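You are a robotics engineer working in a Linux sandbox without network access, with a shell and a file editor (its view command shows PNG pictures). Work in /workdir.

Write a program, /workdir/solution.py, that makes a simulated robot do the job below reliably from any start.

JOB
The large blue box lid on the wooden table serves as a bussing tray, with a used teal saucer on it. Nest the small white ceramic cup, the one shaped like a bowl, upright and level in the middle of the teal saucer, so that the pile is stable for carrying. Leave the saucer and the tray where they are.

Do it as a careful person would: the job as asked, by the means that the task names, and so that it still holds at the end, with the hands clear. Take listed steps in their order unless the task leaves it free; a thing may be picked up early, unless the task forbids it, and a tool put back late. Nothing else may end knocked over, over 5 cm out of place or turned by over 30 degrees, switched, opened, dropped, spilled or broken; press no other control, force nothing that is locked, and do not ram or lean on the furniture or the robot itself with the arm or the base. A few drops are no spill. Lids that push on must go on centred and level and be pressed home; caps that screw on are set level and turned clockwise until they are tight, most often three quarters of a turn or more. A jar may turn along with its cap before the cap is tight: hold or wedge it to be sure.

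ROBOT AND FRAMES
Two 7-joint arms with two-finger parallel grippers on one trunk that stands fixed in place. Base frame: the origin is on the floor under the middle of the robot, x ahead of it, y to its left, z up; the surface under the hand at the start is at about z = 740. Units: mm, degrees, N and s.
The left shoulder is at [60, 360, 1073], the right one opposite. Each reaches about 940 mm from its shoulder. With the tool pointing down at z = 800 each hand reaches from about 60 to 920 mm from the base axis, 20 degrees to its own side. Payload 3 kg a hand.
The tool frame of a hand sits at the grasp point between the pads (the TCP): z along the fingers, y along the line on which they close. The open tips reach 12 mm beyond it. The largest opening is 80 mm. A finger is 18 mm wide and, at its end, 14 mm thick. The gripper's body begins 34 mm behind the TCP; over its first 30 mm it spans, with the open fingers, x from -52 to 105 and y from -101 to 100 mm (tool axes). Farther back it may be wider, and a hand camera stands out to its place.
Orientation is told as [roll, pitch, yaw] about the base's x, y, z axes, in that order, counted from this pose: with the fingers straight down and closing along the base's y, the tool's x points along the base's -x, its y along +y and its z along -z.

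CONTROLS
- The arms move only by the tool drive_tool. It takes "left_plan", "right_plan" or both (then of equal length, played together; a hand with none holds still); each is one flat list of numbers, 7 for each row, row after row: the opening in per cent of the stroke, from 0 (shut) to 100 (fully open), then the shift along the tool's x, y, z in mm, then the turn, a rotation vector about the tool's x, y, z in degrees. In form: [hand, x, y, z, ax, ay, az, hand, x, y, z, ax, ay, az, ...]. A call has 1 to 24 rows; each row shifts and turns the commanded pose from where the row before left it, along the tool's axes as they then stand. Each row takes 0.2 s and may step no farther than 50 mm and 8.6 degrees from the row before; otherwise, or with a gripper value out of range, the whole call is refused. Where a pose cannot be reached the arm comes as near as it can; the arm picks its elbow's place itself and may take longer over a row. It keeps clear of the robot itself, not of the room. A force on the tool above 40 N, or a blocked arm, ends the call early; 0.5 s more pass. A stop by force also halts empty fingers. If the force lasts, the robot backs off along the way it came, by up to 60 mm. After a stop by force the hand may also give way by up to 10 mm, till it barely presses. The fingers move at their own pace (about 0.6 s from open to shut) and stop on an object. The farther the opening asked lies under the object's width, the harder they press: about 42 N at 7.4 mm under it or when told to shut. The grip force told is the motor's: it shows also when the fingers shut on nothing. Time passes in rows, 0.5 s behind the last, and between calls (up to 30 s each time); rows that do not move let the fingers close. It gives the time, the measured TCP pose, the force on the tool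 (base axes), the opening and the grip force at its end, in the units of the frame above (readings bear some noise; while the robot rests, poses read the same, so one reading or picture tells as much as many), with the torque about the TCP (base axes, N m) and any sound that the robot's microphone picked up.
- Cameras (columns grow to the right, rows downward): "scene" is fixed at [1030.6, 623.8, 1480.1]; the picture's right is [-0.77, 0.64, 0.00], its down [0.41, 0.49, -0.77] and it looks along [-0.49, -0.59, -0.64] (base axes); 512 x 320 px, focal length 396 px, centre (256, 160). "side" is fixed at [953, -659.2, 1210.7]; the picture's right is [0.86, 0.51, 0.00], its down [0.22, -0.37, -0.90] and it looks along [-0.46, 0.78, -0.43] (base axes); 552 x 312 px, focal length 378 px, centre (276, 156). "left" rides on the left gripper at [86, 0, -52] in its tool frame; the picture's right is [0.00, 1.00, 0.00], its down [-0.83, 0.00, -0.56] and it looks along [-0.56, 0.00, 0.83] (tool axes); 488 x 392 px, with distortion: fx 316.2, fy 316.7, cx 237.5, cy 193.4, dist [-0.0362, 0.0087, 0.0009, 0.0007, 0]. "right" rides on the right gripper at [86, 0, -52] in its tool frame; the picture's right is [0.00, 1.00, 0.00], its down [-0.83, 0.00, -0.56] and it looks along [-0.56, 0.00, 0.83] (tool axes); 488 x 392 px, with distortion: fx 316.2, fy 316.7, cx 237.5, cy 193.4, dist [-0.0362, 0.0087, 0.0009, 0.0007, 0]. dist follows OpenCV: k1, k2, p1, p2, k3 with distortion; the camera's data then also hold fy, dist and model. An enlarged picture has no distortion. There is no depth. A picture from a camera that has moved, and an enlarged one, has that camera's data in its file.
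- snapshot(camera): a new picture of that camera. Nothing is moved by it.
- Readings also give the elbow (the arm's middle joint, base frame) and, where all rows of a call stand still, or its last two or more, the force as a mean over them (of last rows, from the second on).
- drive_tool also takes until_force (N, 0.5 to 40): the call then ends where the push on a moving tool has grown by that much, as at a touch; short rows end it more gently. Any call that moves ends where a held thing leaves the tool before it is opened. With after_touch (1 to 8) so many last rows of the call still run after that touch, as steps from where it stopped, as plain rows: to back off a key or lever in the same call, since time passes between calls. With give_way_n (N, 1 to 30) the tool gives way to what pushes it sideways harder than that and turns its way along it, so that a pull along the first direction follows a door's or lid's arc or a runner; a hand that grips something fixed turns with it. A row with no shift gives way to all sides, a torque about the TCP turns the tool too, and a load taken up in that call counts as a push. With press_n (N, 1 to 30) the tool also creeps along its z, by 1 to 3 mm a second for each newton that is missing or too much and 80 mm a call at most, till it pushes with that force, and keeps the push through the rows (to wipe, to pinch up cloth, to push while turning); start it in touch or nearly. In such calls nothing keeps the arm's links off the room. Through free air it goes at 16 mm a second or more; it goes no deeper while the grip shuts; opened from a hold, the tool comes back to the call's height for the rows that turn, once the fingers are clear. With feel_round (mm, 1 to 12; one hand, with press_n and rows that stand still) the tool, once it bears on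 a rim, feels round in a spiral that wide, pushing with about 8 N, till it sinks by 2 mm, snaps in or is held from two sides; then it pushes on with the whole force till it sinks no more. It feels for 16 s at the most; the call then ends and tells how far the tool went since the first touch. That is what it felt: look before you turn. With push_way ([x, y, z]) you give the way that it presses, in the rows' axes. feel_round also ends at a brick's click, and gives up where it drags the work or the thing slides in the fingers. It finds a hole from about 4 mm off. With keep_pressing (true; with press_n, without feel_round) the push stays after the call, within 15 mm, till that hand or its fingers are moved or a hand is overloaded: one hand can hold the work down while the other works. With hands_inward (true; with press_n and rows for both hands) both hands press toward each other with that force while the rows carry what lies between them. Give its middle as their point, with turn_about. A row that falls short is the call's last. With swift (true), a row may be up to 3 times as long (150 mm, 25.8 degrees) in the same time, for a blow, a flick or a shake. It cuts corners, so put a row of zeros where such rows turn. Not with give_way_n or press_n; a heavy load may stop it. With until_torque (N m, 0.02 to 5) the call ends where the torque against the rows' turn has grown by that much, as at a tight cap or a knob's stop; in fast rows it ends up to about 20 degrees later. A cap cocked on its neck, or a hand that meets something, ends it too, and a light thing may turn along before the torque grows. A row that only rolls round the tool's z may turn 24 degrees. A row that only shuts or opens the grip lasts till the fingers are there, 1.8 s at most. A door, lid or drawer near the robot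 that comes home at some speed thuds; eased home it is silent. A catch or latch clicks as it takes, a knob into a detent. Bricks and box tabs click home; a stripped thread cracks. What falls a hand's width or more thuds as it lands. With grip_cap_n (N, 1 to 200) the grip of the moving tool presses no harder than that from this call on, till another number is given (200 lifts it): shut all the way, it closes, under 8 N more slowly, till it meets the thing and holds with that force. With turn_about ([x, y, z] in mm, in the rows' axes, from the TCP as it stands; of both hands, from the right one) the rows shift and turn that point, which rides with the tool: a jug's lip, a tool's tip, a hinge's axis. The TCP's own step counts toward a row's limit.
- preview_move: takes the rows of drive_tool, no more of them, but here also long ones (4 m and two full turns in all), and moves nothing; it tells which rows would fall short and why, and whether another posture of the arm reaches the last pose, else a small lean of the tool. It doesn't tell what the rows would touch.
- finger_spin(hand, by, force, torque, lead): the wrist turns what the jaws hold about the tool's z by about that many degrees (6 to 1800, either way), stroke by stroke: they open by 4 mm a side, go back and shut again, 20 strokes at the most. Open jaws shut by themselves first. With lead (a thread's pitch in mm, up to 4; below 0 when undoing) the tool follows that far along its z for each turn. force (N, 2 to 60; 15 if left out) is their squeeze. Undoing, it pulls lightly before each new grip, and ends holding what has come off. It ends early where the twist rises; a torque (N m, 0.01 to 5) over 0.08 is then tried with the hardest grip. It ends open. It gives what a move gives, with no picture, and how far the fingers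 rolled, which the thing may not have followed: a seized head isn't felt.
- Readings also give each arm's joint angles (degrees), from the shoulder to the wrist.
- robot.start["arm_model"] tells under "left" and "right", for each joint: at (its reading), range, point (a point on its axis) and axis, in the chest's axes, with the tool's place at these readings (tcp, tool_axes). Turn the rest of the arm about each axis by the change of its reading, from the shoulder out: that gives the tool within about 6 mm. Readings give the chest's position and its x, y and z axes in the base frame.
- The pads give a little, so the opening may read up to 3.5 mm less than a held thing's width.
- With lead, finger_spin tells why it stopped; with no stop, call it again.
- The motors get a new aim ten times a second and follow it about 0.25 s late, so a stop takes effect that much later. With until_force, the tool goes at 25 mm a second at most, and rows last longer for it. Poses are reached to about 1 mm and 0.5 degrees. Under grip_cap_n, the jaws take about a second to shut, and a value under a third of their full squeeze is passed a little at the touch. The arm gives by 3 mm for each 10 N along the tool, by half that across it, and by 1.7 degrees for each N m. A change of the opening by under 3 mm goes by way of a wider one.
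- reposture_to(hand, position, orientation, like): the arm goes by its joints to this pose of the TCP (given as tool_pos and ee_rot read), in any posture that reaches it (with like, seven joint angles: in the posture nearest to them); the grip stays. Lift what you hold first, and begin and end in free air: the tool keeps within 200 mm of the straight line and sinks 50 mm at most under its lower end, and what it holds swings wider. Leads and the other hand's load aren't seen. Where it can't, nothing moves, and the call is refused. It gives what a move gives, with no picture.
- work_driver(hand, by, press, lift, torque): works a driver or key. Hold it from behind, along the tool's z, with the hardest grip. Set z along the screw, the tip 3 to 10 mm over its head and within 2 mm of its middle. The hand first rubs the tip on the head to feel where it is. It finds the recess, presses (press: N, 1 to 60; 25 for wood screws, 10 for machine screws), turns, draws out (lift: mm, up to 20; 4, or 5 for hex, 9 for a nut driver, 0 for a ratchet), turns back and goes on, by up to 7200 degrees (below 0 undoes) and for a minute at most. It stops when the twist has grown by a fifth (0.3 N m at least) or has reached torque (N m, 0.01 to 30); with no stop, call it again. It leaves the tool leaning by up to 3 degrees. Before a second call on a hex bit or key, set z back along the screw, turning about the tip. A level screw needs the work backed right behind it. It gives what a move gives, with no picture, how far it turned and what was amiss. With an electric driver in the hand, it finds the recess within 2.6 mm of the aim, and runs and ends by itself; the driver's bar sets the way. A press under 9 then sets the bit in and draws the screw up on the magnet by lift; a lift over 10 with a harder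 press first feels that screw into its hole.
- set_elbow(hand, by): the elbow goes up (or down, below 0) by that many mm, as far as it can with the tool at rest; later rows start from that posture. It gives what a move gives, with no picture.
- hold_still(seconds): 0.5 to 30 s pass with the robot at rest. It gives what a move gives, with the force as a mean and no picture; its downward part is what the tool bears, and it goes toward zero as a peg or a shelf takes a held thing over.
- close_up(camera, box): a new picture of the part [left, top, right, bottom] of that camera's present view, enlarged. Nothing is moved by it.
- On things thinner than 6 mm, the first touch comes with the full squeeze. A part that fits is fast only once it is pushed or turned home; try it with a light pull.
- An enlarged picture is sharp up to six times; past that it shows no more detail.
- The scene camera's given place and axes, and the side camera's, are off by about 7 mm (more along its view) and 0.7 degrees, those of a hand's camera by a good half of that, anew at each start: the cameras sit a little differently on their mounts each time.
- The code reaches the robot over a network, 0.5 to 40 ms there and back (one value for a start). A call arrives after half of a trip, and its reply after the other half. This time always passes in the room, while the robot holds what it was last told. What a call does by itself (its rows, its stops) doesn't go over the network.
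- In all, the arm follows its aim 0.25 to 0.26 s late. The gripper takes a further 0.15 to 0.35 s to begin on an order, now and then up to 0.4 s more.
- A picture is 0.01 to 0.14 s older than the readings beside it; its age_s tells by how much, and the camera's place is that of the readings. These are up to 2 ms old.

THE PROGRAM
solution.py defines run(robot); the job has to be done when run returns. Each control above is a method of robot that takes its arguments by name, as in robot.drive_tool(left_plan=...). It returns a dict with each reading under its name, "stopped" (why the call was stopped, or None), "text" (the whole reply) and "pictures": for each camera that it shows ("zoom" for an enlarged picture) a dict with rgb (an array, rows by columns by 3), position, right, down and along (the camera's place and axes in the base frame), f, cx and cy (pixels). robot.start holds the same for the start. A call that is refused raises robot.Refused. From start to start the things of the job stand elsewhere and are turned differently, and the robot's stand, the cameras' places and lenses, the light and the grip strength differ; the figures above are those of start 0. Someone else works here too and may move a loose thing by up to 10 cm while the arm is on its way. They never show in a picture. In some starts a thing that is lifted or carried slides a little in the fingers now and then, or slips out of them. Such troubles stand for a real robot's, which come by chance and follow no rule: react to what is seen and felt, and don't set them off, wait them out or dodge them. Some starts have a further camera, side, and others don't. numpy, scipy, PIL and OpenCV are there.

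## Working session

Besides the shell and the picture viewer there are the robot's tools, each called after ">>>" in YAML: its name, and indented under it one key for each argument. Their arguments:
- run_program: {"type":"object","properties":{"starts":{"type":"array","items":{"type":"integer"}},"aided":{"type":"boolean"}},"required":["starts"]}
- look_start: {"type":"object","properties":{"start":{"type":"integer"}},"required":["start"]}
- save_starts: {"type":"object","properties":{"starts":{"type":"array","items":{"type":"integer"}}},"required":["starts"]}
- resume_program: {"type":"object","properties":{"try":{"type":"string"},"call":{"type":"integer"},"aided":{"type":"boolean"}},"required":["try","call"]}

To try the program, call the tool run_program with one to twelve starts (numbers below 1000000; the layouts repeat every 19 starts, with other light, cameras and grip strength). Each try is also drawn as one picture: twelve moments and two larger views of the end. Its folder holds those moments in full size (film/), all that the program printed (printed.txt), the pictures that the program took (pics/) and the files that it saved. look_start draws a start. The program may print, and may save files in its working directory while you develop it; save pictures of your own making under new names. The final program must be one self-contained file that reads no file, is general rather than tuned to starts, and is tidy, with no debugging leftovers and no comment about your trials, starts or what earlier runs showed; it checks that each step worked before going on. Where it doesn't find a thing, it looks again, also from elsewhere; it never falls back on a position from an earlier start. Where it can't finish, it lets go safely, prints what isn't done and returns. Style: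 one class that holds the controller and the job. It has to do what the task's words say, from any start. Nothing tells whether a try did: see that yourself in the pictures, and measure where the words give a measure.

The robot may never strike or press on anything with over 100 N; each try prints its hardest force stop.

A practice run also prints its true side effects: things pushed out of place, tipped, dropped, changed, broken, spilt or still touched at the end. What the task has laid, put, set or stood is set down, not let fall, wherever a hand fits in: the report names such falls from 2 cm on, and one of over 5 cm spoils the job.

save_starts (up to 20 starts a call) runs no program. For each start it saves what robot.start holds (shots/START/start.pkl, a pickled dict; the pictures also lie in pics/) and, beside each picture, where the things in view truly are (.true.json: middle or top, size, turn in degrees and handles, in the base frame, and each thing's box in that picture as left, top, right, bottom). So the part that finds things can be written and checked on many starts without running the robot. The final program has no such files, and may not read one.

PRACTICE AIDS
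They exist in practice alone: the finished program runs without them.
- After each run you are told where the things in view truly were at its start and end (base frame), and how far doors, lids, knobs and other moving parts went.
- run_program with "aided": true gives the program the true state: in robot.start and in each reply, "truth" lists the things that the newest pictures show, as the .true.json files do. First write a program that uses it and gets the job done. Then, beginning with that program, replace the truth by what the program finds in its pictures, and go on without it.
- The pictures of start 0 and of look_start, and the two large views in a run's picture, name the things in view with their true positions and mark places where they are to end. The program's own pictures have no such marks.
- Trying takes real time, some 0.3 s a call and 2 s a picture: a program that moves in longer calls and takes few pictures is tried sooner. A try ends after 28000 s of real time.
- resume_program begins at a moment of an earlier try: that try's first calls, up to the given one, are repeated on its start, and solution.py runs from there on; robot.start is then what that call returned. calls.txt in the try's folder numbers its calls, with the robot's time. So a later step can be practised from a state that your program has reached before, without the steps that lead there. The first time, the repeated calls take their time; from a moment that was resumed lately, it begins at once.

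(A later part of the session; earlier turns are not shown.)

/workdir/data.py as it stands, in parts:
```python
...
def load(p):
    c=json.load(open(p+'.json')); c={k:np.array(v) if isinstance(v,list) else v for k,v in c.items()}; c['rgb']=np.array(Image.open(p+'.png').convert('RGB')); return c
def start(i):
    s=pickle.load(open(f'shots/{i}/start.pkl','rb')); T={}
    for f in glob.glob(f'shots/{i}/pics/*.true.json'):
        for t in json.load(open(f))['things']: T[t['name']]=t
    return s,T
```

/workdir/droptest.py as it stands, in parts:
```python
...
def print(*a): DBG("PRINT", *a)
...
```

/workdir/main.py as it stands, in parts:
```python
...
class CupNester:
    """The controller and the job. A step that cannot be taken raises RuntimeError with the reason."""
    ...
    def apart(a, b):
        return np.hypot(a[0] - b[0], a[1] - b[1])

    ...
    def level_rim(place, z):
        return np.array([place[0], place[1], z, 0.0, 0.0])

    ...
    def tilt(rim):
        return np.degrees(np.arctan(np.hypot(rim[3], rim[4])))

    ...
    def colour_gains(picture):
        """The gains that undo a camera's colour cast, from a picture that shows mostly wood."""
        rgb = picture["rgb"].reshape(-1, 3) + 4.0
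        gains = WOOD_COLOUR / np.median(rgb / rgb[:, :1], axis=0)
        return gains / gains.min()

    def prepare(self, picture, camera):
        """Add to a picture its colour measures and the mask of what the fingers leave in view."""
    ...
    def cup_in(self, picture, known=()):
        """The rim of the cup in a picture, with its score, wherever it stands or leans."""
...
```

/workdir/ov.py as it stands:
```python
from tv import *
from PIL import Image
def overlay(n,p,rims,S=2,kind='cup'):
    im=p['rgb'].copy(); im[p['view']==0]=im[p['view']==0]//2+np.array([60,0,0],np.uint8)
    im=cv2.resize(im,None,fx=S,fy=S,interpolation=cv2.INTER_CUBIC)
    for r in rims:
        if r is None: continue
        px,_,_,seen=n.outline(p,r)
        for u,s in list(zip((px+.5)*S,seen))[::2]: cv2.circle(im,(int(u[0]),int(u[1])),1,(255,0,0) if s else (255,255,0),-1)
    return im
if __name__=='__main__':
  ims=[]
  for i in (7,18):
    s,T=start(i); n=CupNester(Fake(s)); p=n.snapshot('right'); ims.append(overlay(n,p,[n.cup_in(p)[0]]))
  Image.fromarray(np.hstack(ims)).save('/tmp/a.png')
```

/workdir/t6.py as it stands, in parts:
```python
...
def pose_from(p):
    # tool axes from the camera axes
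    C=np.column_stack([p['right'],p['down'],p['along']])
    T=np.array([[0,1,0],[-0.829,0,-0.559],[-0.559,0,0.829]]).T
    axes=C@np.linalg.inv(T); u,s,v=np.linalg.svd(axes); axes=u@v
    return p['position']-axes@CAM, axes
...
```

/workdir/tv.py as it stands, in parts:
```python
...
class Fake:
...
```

>>> run_program:
  starts: [47500,95002,190003,285005,380006,475007,570008,665012,760013,855016,950017,19018]

```text
start 47500: the program ran to its end; ended at 92 s after 79 calls; force stops 0; side effects: none; picture: runs/024_start47500/film.png
truly, at the start (base frame, mm): dip dish middle [660.0, 356.0, 765.0], turned -140.0 degrees; trinket dish middle [750.0, -200.0, 789.0], turned -90.0 degrees; box lid middle [750.0, -200.0, 758.0], turned -90.0 degrees; top turn clip middle [900.0, -156.0, 757.0], turned to 0.0 degrees (shut 0.0, open 90.0)
truly, at the end (base frame, mm): dip dish middle [749.0, -201.0, 806.0], turned -180.0 degrees; trinket dish middle [749.0, -201.0, 789.0], turned -90.0 degrees; box lid middle [750.0, -200.0, 758.0], turned -90.0 degrees; top turn clip middle [900.0, -156.0, 757.0], turned to 0.0 degrees (shut 0.0, open 90.0)
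truly, parts that move: top turn clip turns from 0 (shut) to 90 (open) degrees: 0 at the start, 0 to 0 on the way, 0 at the end; cream candle key slides from 0 (shut) to 2 (open) mm: -0 at the start, -0 to -0 on the way, -0 at the end; green candle key slides from 0 (shut) to 2 (open) mm: -0 at the start, -0 to -0 on the way, -0 at the end; left framing table drawer slides from 0 (shut) to 685 (open) mm: 0 at the start, 0 to 0 on the way, 0 at the end; right turn clip turns from 0 (shut) to 90 (open) degrees: 0 at the start, 0 to 0 on the way, 0 at the end; walnut frame easel leg turns from 0 (shut) to 32 (open) degrees: -0 at the start, -0 to -0 on the way, -0 at the end; left turn clip turns from 0 (shut) to 90 (open) degrees: 0 at the start, 0 to 0 on the way, 0 at the end; bottom turn clip turns from 0 (shut) to 90 (open) degrees: 0 at the start, 0 to 0 on the way, 0 at the end
The rim is not between the fingers; looking again.
The cup is 0.7 mm from the saucer's middle and tilts 0.3 degrees.
Done: the cup is nested in the saucer.

start 95002: the program ran to its end; ended at 109 s after 89 calls; force stops 0; side effects: none; picture: runs/024_start95002/film.png
truly, at the start (base frame, mm): dip dish middle [827.0, 325.0, 765.0], turned -93.0 degrees; trinket dish middle [750.0, -200.0, 789.0], turned -90.0 degrees; box lid middle [750.0, -200.0, 758.0], turned -90.0 degrees
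truly, at the end (base frame, mm): dip dish middle [750.0, -201.0, 806.0], turned -102.0 degrees; trinket dish middle [750.0, -201.0, 789.0], turned -90.0 degrees; box lid middle [750.0, -201.0, 758.0], turned -90.0 degrees; top turn clip middle [900.0, -156.0, 757.0], turned to 0.0 degrees (shut 0.0, open 90.0)
truly, parts that move: cream candle key slides from 0 (shut) to 2 (open) mm: -0 at the start, -0 to -0 on the way, -0 at the end; green candle key slides from 0 (shut) to 2 (open) mm: -0 at the start, -0 to -0 on the way, -0 at the end; left framing table drawer slides from 0 (shut) to 685 (open) mm: 0 at the start, 0 to 0 on the way, 0 at the end; right turn clip turns from 0 (shut) to 90 (open) degrees: 0 at the start, 0 to 0 on the way, 0 at the end; top turn clip turns from 0 (shut) to 90 (open) degrees: 0 at the start, 0 to 0 on the way, 0 at the end; walnut frame easel leg turns from 0 (shut) to 32 (open) degrees: -0 at the start, -0 to -0 on the way, -0 at the end; left turn clip turns from 0 (shut) to 90 (open) degrees: 0 at the start, 0 to 0 on the way, 0 at the end; bottom turn clip turns from 0 (shut) to 90 (open) degrees: 0 at the start, 0 to 0 on the way, 0 at the end
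The cup slipped out of the fingers.
The cup is 0.9 mm from the saucer's middle and tilts 1.0 degrees.
Done: the cup is nested in the saucer.

start 190003: the program ran to its end; ended at 97 s after 74 calls; force stops 0; side effects: none; picture: runs/024_start190003/film.png
truly, at the start (base frame, mm): dip dish middle [763.0, 349.0, 765.0], turned -167.0 degrees; trinket dish middle [800.0, -200.0, 789.0], turned -90.0 degrees; box lid middle [800.0, -200.0, 758.0], turned -90.0 degrees
truly, at the end (base frame, mm): dip dish middle [799.0, -200.0, 806.0], turned 153.0 degrees; trinket dish middle [799.0, -200.0, 789.0], turned -90.0 degrees; box lid middle [800.0, -200.0, 758.0], turned -90.0 degrees; top turn clip middle [950.0, -156.0, 757.0], turned to 0.0 degrees (shut 0.0, open 90.0)
truly, parts that move: cream candle key slides from 0 (shut) to 2 (open) mm: -0 at the start, -0 to -0 on the way, -0 at the end; green candle key slides from 0 (shut) to 2 (open) mm: -0 at the start, -0 to -0 on the way, -0 at the end; left framing table drawer slides from 0 (shut) to 685 (open) mm: 0 at the start, 0 to 0 on the way, 0 at the end; top turn clip turns from 0 (shut) to 90 (open) degrees: 0 at the start, 0 to 0 on the way, 0 at the end; right turn clip turns from 0 (shut) to 90 (open) degrees: 0 at the start, 0 to 0 on the way, 0 at the end; walnut frame easel leg turns from 0 (shut) to 32 (open) degrees: -0 at the start, -0 to -0 on the way, -0 at the end; left turn clip turns from 0 (shut) to 90 (open) degrees: 0 at the start, 0 to 0 on the way, 0 at the end; bottom turn clip turns from 0 (shut) to 90 (open) degrees: 0 at the start, 0 to 0 on the way, 0 at the end
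The cup is not where it was; looking again.
The cup is 0.8 mm from the saucer's middle and tilts 0.7 degrees.
Done: the cup is nested in the saucer.

start 285005: the program ran to its end; ended at 80 s after 67 calls; force stops 0; side effects: none; picture: runs/024_start285005/film.png
truly, at the start (base frame, mm): dip dish middle [771.0, 374.0, 765.0], turned 126.0 degrees; trinket dish middle [800.0, -200.0, 789.0], turned -90.0 degrees; box lid middle [800.0, -200.0, 758.0], turned -90.0 degrees
truly, at the end (base frame, mm): dip dish middle [800.0, -201.0, 806.0], turned 81.0 degrees; trinket dish middle [800.0, -201.0, 789.0], turned -91.0 degrees; box lid middle [800.0, -200.0, 758.0], turned -90.0 degrees; top turn clip middle [950.0, -156.0, 757.0], turned to 0.0 degrees (shut 0.0, open 90.0)
truly, parts that move: cream candle key slides from 0 (shut) to 2 (open) mm: -0 at the start, -0 to -0 on the way, -0 at the end; green candle key slides from 0 (shut) to 2 (open) mm: -0 at the start, -0 to -0 on the way, -0 at the end; left framing table drawer slides from 0 (shut) to 685 (open) mm: 0 at the start, 0 to 0 on the way, 0 at the end; winding key turns from 0 (shut) to 360 (open) degrees: 0 at the start, 0 to 0 on the way, 0 at the end; top turn clip turns from 0 (shut) to 90 (open) degrees: 0 at the start, 0 to 0 on the way, 0 at the end; right turn clip turns from 0 (shut) to 90 (open) degrees: 0 at the start, 0 to 0 on the way, 0 at the end; walnut frame easel leg turns from 0 (shut) to 32 (open) degrees: -0 at the start, -0 to -0 on the way, -0 at the end; left turn clip turns from 0 (shut) to 90 (open) degrees: 0 at the start, 0 to 0 on the way, 0 at the end
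The cup is 0.8 mm from the saucer's middle and tilts 1.0 degrees.
Done: the cup is nested in the saucer.

start 380006: the program ran to its end; ended at 80 s after 71 calls; force stops 0; side effects: none; picture: runs/024_start380006/film.png
truly, at the start (base frame, mm): dip dish middle [844.0, 27.0, 765.0], turned -161.0 degrees; trinket dish middle [800.0, -250.0, 789.0], turned -90.0 degrees
truly, at the end (base frame, mm): dip dish middle [799.0, -250.0, 806.0], turned 175.0 degrees; trinket dish middle [799.0, -250.0, 789.0], turned -90.0 degrees; box lid middle [800.0, -250.0, 758.0], turned -90.0 degrees; top turn clip middle [950.0, -206.0, 757.0], turned to 0.0 degrees (shut 0.0, open 90.0)
truly, parts that move: cream candle key slides from 0 (shut) to 2 (open) mm: -0 at the start, -0 to -0 on the way, -0 at the end; right turn clip turns from 0 (shut) to 90 (open) degrees: 0 at the start, 0 to 0 on the way, 0 at the end; top turn clip turns from 0 (shut) to 90 (open) degrees: 0 at the start, 0 to 0 on the way, 0 at the end; green candle key slides from 0 (shut) to 2 (open) mm: -0 at the start, -0 to -0 on the way, -0 at the end; walnut frame easel leg turns from 0 (shut) to 32 (open) degrees: -0 at the start, -0 to -0 on the way, -0 at the end; left framing table drawer slides from 0 (shut) to 685 (open) mm: 0 at the start, 0 to 0 on the way, 0 at the end; left turn clip turns from 0 (shut) to 90 (open) degrees: 0 at the start, 0 to 0 on the way, 0 at the end; bottom turn clip turns from 0 (shut) to 90 (open) degrees: 0 at the start, 0 to 0 on the way, 0 at the end
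The cup is 0.6 mm from the saucer's middle and tilts 0.8 degrees.
Done: the cup is nested in the saucer.

start 475007: the program ran to its end; ended at 47 s after 43 calls; force stops 0; side effects: none; picture: runs/024_start475007/film.png
truly, at the start (base frame, mm): dip dish middle [732.0, 146.0, 765.0], turned -132.0 degrees; trinket dish middle [750.0, -250.0, 789.0], turned -90.0 degrees; box lid middle [750.0, -250.0, 758.0], turned -90.0 degrees; cream candle key middle [899.0, 220.0, 760.0], slid to -0.0 (shut 0.0, open 2.0)
truly, at the end (base frame, mm): dip dish middle [751.0, -251.0, 806.0], turned -158.0 degrees; trinket dish middle [751.0, -251.0, 789.0], turned -89.0 degrees; box lid middle [750.0, -250.0, 758.0], turned -90.0 degrees; top turn clip middle [900.0, -206.0, 757.0], turned to 0.0 degrees (shut 0.0, open 90.0)
truly, parts that move: cream candle key slides from 0 (shut) to 2 (open) mm: -0 at the start, -0 to -0 on the way, -0 at the end; green candle key slides from 0 (shut) to 2 (open) mm: -0 at the start, -0 to -0 on the way, -0 at the end; right turn clip turns from 0 (shut) to 90 (open) degrees: 0 at the start, 0 to 0 on the way, 0 at the end; left framing table drawer slides from 0 (shut) to 685 (open) mm: 0 at the start, 0 to 0 on the way, 0 at the end; top turn clip turns from 0 (shut) to 90 (open) degrees: 0 at the start, 0 to 0 on the way, 0 at the end; walnut frame easel leg turns from 0 (shut) to 32 (open) degrees: -0 at the start, -0 to -0 on the way, -0 at the end; left turn clip turns from 0 (shut) to 90 (open) degrees: 0 at the start, 0 to 0 on the way, 0 at the end
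The cup is 0.5 mm from the saucer's middle and tilts 0.3 degrees.
Done: the cup is nested in the saucer.

start 570008: the program ran to its end; ended at 69 s after 59 calls; force stops 0; side effects: none; picture: runs/024_start570008/film.png
truly, at the start (base frame, mm): dip dish middle [738.0, 61.0, 765.0], turned -143.0 degrees; trinket dish middle [700.0, -200.0, 789.0], turned -90.0 degrees; box lid middle [700.0, -200.0, 758.0], turned -90.0 degrees; top rail middle [930.0, -400.0, 957.0], turned 78.0 degrees; cream candle key middle [849.0, 270.0, 760.0], slid to -0.0 (shut 0.0, open 2.0); glazed beach photo middle [930.0, -400.0, 853.0], turned 78.0 degrees; flameless candle middle [880.0, 270.0, 791.0], turned -90.0 degrees; top turn clip middle [850.0, -156.0, 757.0], turned to 0.0 degrees (shut 0.0, open 90.0); floating frame middle [930.0, -400.0, 854.0], turned 78.0 degrees; flameless candle middle [900.0, 380.0, 806.0], turned -90.0 degrees; green candle key middle [870.0, 380.0, 760.0], slid to -0.0 (shut 0.0, open 2.0)
truly, at the end (base frame, mm): dip dish middle [700.0, -200.0, 806.0], turned -166.0 degrees; trinket dish middle [700.0, -200.0, 789.0], turned -90.0 degrees; box lid middle [700.0, -200.0, 758.0], turned -90.0 degrees; top turn clip middle [850.0, -156.0, 757.0], turned to 0.0 degrees (shut 0.0, open 90.0)
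truly, parts that move: cream candle key slides from 0 (shut) to 2 (open) mm: -0 at the start, -0 to -0 on the way, -0 at the end; top turn clip turns from 0 (shut) to 90 (open) degrees: 0 at the start, 0 to 0 on the way, 0 at the end; green candle key slides from 0 (shut) to 2 (open) mm: -0 at the start, -0 to -0 on the way, -0 at the end; right turn clip turns from 0 (shut) to 90 (open) degrees: 0 at the start, 0 to 0 on the way, 0 at the end; walnut frame easel leg turns from 0 (shut) to 32 (open) degrees: -0 at the start, -0 to -0 on the way, -0 at the end; left turn clip turns from 0 (shut) to 90 (open) degrees: 0 at the start, 0 to 0 on the way, 0 at the end; bottom turn clip turns from 0 (shut) to 90 (open) degrees: 0 at the start, 0 to 0 on the way, 0 at the end
The rim is not between the fingers; looking again.
The cup is 0.2 mm from the saucer's middle and tilts 0.3 degrees.
Done: the cup is nested in the saucer.

start 665012: the program ran to its end; ended at 63 s after 50 calls; force stops 0; side effects: none; picture: runs/024_start665012/film.png
truly, at the start (base frame, mm): dip dish middle [648.0, 376.0, 765.0], turned 84.0 degrees; trinket dish middle [700.0, -150.0, 789.0], turned -90.0 degrees; box lid middle [700.0, -150.0, 758.0], turned -90.0 degrees
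truly, at the end (base frame, mm): dip dish middle [700.0, -148.0, 806.0], turned 48.0 degrees; trinket dish middle [700.0, -148.0, 789.0], turned -90.0 degrees; box lid middle [700.0, -150.0, 758.0], turned -90.0 degrees; top turn clip middle [850.0, -106.0, 757.0], turned to 0.0 degrees (shut 0.0, open 90.0)
truly, parts that move: cream candle key slides from 0 (shut) to 2 (open) mm: -0 at the start, -0 to -0 on the way, -0 at the end; green candle key slides from 0 (shut) to 2 (open) mm: -0 at the start, -0 to -0 on the way, -0 at the end; left framing table drawer slides from 0 (shut) to 685 (open) mm: 0 at the start, 0 to 0 on the way, 0 at the end; minute hand turns from 0 (shut) to 360 (open) degrees: 0 at the start, 0 to 0 on the way, 0 at the end; hour hand turns from 0 (shut) to 360 (open) degrees: -0 at the start, -0 to -0 on the way, -0 at the end; top turn clip turns from 0 (shut) to 90 (open) degrees: 0 at the start, 0 to 0 on the way, 0 at the end; right turn clip turns from 0 (shut) to 90 (open) degrees: 0 at the start, 0 to 0 on the way, 0 at the end; walnut frame easel leg turns from 0 (shut) to 32 (open) degrees: -0 at the start, -0 to -0 on the way, -0 at the end
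The cup is 0.6 mm from the saucer's middle and tilts 0.1 degrees.
Done: the cup is nested in the saucer.

start 760013: the program ran to its end; ended at 84 s after 69 calls; force stops 0; side effects: none; picture: runs/024_start760013/film.png
truly, at the start (base frame, mm): dip dish middle [850.0, 343.0, 765.0], turned -130.0 degrees; trinket dish middle [800.0, -200.0, 789.0], turned -90.0 degrees
truly, at the end (base frame, mm): dip dish middle [799.0, -202.0, 806.0], turned 180.0 degrees; trinket dish middle [799.0, -202.0, 789.0], turned -91.0 degrees; box lid middle [800.0, -200.0, 758.0], turned -90.0 degrees; top turn clip middle [950.0, -156.0, 757.0], turned to 0.0 degrees (shut 0.0, open 90.0)
truly, parts that move: cream candle key slides from 0 (shut) to 2 (open) mm: -0 at the start, -0 to -0 on the way, -0 at the end; green candle key slides from 0 (shut) to 2 (open) mm: -0 at the start, -0 to -0 on the way, -0 at the end; left framing table drawer slides from 0 (shut) to 685 (open) mm: 0 at the start, 0 to 0 on the way, 0 at the end; winding key turns from 0 (shut) to 360 (open) degrees: 0 at the start, 0 to 0 on the way, 0 at the end; top turn clip turns from 0 (shut) to 90 (open) degrees: 0 at the start, 0 to 0 on the way, 0 at the end; right turn clip turns from 0 (shut) to 90 (open) degrees: 0 at the start, 0 to 0 on the way, 0 at the end; walnut frame easel leg turns from 0 (shut) to 32 (open) degrees: -0 at the start, -0 to -0 on the way, -0 at the end; left turn clip turns from 0 (shut) to 90 (open) degrees: 0 at the start, 0 to 0 on the way, 0 at the end
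The cup is not where it was; looking again.
The cup is 0.7 mm from the saucer's middle and tilts 0.5 degrees.
Done: the cup is nested in the saucer.

start 855016: the program ran to its end; ended at 60 s after 53 calls; force stops 0; side effects: none; picture: runs/024_start855016/film.png
truly, at the start (base frame, mm): dip dish middle [730.0, 76.0, 765.0], turned 100.0 degrees; trinket dish middle [800.0, -250.0, 789.0], turned -90.0 degrees; box lid middle [800.0, -250.0, 758.0], turned -90.0 degrees; cream candle key middle [949.0, 220.0, 760.0], slid to -0.0 (shut 0.0, open 2.0)
truly, at the end (base frame, mm): dip dish middle [800.0, -251.0, 806.0], turned 83.0 degrees; trinket dish middle [800.0, -251.0, 789.0], turned -90.0 degrees; box lid middle [800.0, -250.0, 758.0], turned -90.0 degrees; top turn clip middle [950.0, -206.0, 757.0], turned to 0.0 degrees (shut 0.0, open 90.0)
truly, parts that move: cream candle key slides from 0 (shut) to 2 (open) mm: -0 at the start, -0 to -0 on the way, -0 at the end; top turn clip turns from 0 (shut) to 90 (open) degrees: 0 at the start, 0 to 0 on the way, 0 at the end; right turn clip turns from 0 (shut) to 90 (open) degrees: 0 at the start, 0 to 0 on the way, 0 at the end; green candle key slides from 0 (shut) to 2 (open) mm: -0 at the start, -0 to -0 on the way, -0 at the end; walnut frame easel leg turns from 0 (shut) to 32 (open) degrees: -0 at the start, -0 to -0 on the way, -0 at the end; left framing table drawer slides from 0 (shut) to 685 (open) mm: 0 at the start, 0 to 0 on the way, 0 at the end
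The rim is not between the fingers; looking again.
The cup is 1.1 mm from the saucer's middle and tilts 0.9 degrees.
Done: the cup is nested in the saucer.

start 950017: the program ran to its end; ended at 90 s after 77 calls; force stops 0; side effects: none; picture: runs/024_start950017/film.png
truly, at the start (base frame, mm): dip dish middle [785.0, 367.0, 765.0], turned -32.0 degrees; trinket dish middle [800.0, -200.0, 789.0], turned -90.0 degrees; box lid middle [800.0, -200.0, 758.0], turned -90.0 degrees; top turn clip middle [950.0, -156.0, 757.0], turned to 0.0 degrees (shut 0.0, open 90.0)
truly, at the end (base frame, mm): dip dish middle [800.0, -201.0, 806.0], turned -73.0 degrees; trinket dish middle [800.0, -201.0, 789.0], turned -91.0 degrees; box lid middle [800.0, -200.0, 758.0], turned -90.0 degrees; top turn clip middle [950.0, -156.0, 757.0], turned to 0.0 degrees (shut 0.0, open 90.0)
truly, parts that move: top turn clip turns from 0 (shut) to 90 (open) degrees: 0 at the start, 0 to 0 on the way, 0 at the end; cream candle key slides from 0 (shut) to 2 (open) mm: -0 at the start, -0 to -0 on the way, -0 at the end; green candle key slides from 0 (shut) to 2 (open) mm: -0 at the start, -0 to -0 on the way, -0 at the end; left framing table drawer slides from 0 (shut) to 685 (open) mm: 0 at the start, 0 to 0 on the way, 0 at the end; right turn clip turns from 0 (shut) to 90 (open) degrees: 0 at the start, 0 to 0 on the way, 0 at the end; walnut frame easel leg turns from 0 (shut) to 32 (open) degrees: -0 at the start, -0 to -0 on the way, -0 at the end; left turn clip turns from 0 (shut) to 90 (open) degrees: 0 at the start, 0 to 0 on the way, 0 at the end; bottom turn clip turns from 0 (shut) to 90 (open) degrees: 0 at the start, 0 to 0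 on the way, 0 at the end
The rim is not between the fingers; looking again.
The cup is 1.2 mm from the saucer's middle and tilts 0.7 degrees.
Done: the cup is nested in the saucer.

start 19018: the program ran to its end; ended at 66 s after 52 calls; force stops 0; side effects: none; picture: runs/024_start19018/film.png
truly, at the start (base frame, mm): dip dish middle [691.0, 418.0, 765.0], turned -7.0 degrees; trinket dish middle [700.0, -150.0, 789.0], turned -90.0 degrees; box lid middle [700.0, -150.0, 758.0], turned -90.0 degrees; top turn clip middle [850.0, -106.0, 757.0], turned to 0.0 degrees (shut 0.0, open 90.0)
truly, at the end (base frame, mm): dip dish middle [699.0, -149.0, 806.0], turned -52.0 degrees; trinket dish middle [699.0, -149.0, 789.0], turned -90.0 degrees; box lid middle [700.0, -150.0, 758.0], turned -90.0 degrees; top turn clip middle [850.0, -106.0, 757.0], turned to 0.0 degrees (shut 0.0, open 90.0)
truly, parts that move: top turn clip turns from 0 (shut) to 90 (open) degrees: 0 at the start, 0 to 0 on the way, 0 at the end; cream candle key slides from 0 (shut) to 2 (open) mm: -0 at the start, -0 to -0 on the way, -0 at the end; green candle key slides from 0 (shut) to 2 (open) mm: -0 at the start, -0 to -0 on the way, -0 at the end; left framing table drawer slides from 0 (shut) to 685 (open) mm: 0 at the start, 0 to 0 on the way, 0 at the end; right turn clip turns from 0 (shut) to 90 (open) degrees: 0 at the start, 0 to 0 on the way, 0 at the end; walnut frame easel leg turns from 0 (shut) to 32 (open) degrees: -0 at the start, -0 to -0 on the way, -0 at the end; left turn clip turns from 0 (shut) to 90 (open) degrees: 0 at the start, 0 to 0 on the way, 0 at the end; bottom turn clip turns from 0 (shut) to 90 (open) degrees: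 0 at the start, 0 to 0 on the way, 0 at the end
The cup is 1.2 mm from the saucer's middle and tilts 0.6 degrees.
Done: the cup is nested in the saucer.
```

View /workdir/runs/024_start95002/film.png

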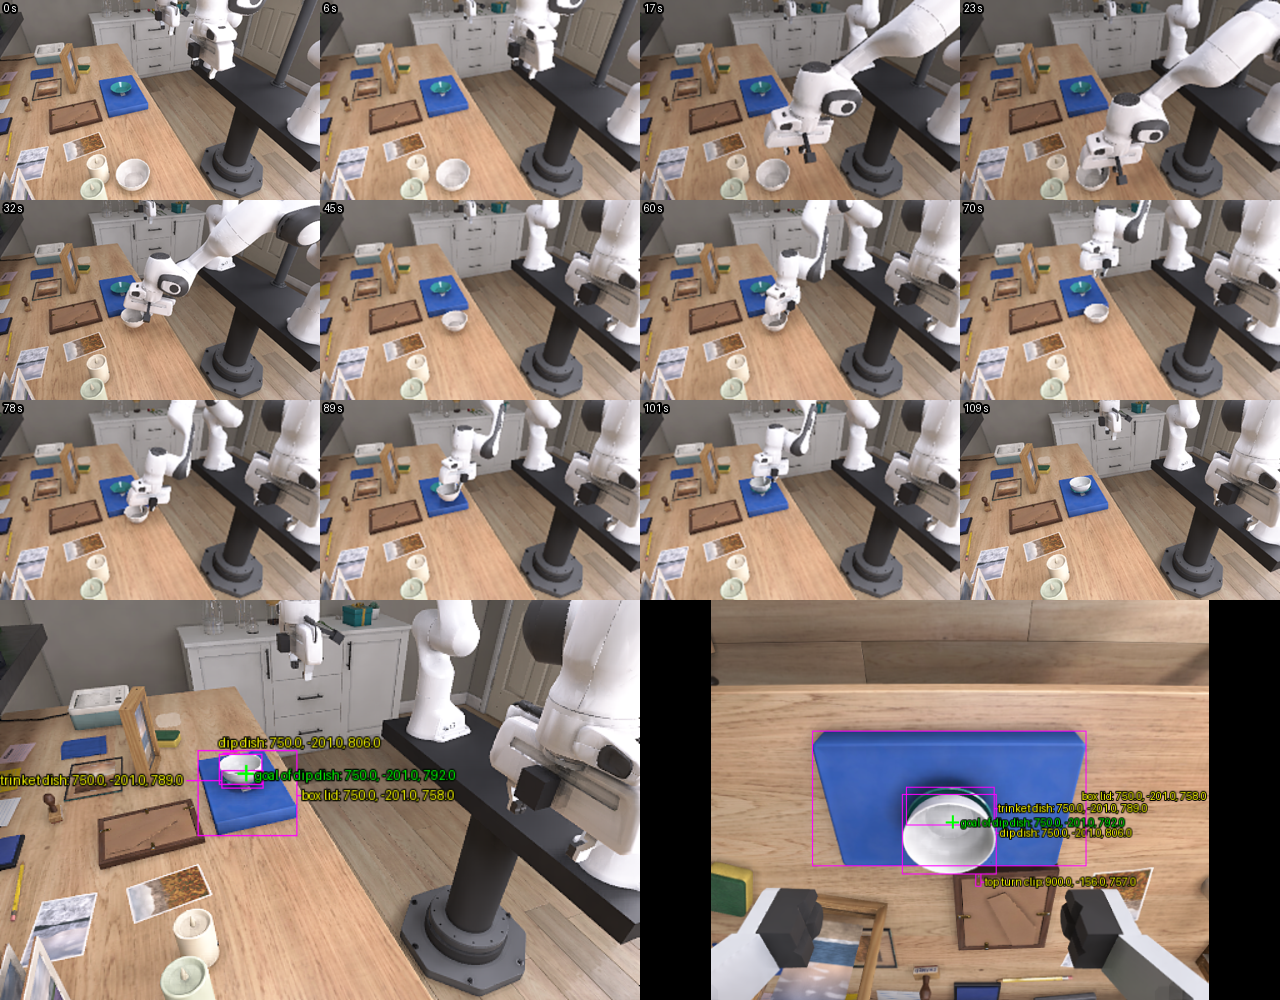

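```bash
cd /workdir && cat > t15.py <<'E'
from t6 import *
import main,os
main.DBG=lambda *a:None
for st,S in ((47500,(750,-200)),(190003,(800,-200)),(570008,(700,-200)),(760013,(800,-200)),(855016,(800,-250)),(950017,(800,-200)),(95002,(750,-200))):
    d=f'runs/024_start{st}/pics/'; out=[]
    fs=sorted(f[:-4] for f in os.listdir(d) if f.endswith(('left.png','right.png')) and not f.startswith('000'))
    for f in fs:
        h=f.split('_')[1]; p=load(d+f)
        if p['position'][2]<890: continue
        n=CupNester(Fake(start(0)[0])); pose=pose_from(p); n.pose=lambda _:pose; n.state[h+'_width']=36.
        n.balance[h]=n.colour_gains(load(d+'000_'+h)); n.saucer=n.level_rim(S,800); n.tray=(np.array([[-98,-155],[98,-155],[98,155],[-98,155]])+S).astype(np.float32)
        r,sc=n.cup_in(n.prepare(p,h))
        if sc>.6 and (not out or n.apart(r,out[-1][1])>15): out.append((f,r))
    print(st,[(f,r[:3].round().astype(int).tolist(),round(n.tilt(r))) for f,r in out])
E
python t15.py; md5sum solution.py
```

```text
47500 [('001_left', [655, 353, 795], 1), ('028_left', [680, 273, 791], 0), ('052_left', [747, 61, 791], 1), ('087_right', [752, -205, 839], 0)]
190003 [('001_left', [760, 350, 787], 1), ('020_left', [843, 392, 786], 1), ('047_left', [806, 51, 785], 1), ('082_right', [803, -197, 834], 1)]
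570008 [('001_left', [744, 57, 790], 1), ('031_right', [724, 136, 791], 0), ('065_right', [700, -200, 832], 0)]
760013 [('001_left', [848, 345, 783], 0), ('011_left', [840, 400, 782], 1), ('040_left', [804, 56, 783], 2), ('075_right', [794, -206, 834], 0)]
855016 [('001_left', [726, 76, 794], 1), ('028_right', [747, -12, 789], 1), ('056_right', [798, -249, 829], 1)]
950017 [('011_left', [788, 368, 794], 0), ('026_left', [720, 305, 792], 2), ('049_left', [798, 59, 792], 1), ('084_right', [801, -203, 828], 1)]
95002 [('001_left', [822, 327, 793], 1), ('041_left', [750, 66, 793], 1), ('069_right', [730, 16, 789], 1), ('100_right', [753, -200, 830], 1)]
84013376a2b4665a7e22090c1d3af411  solution.py
```

```bash
cd /workdir && md5sum solution.py && python -m py_compile solution.py && wc -l solution.py && grep -nE "DBG|open\(|pickle|truth|imwrite|\.save\(" solution.py; echo "grep rc: $?"
```

```text
84013376a2b4665a7e22090c1d3af411  solution.py
782 solution.py
grep rc: 1
```

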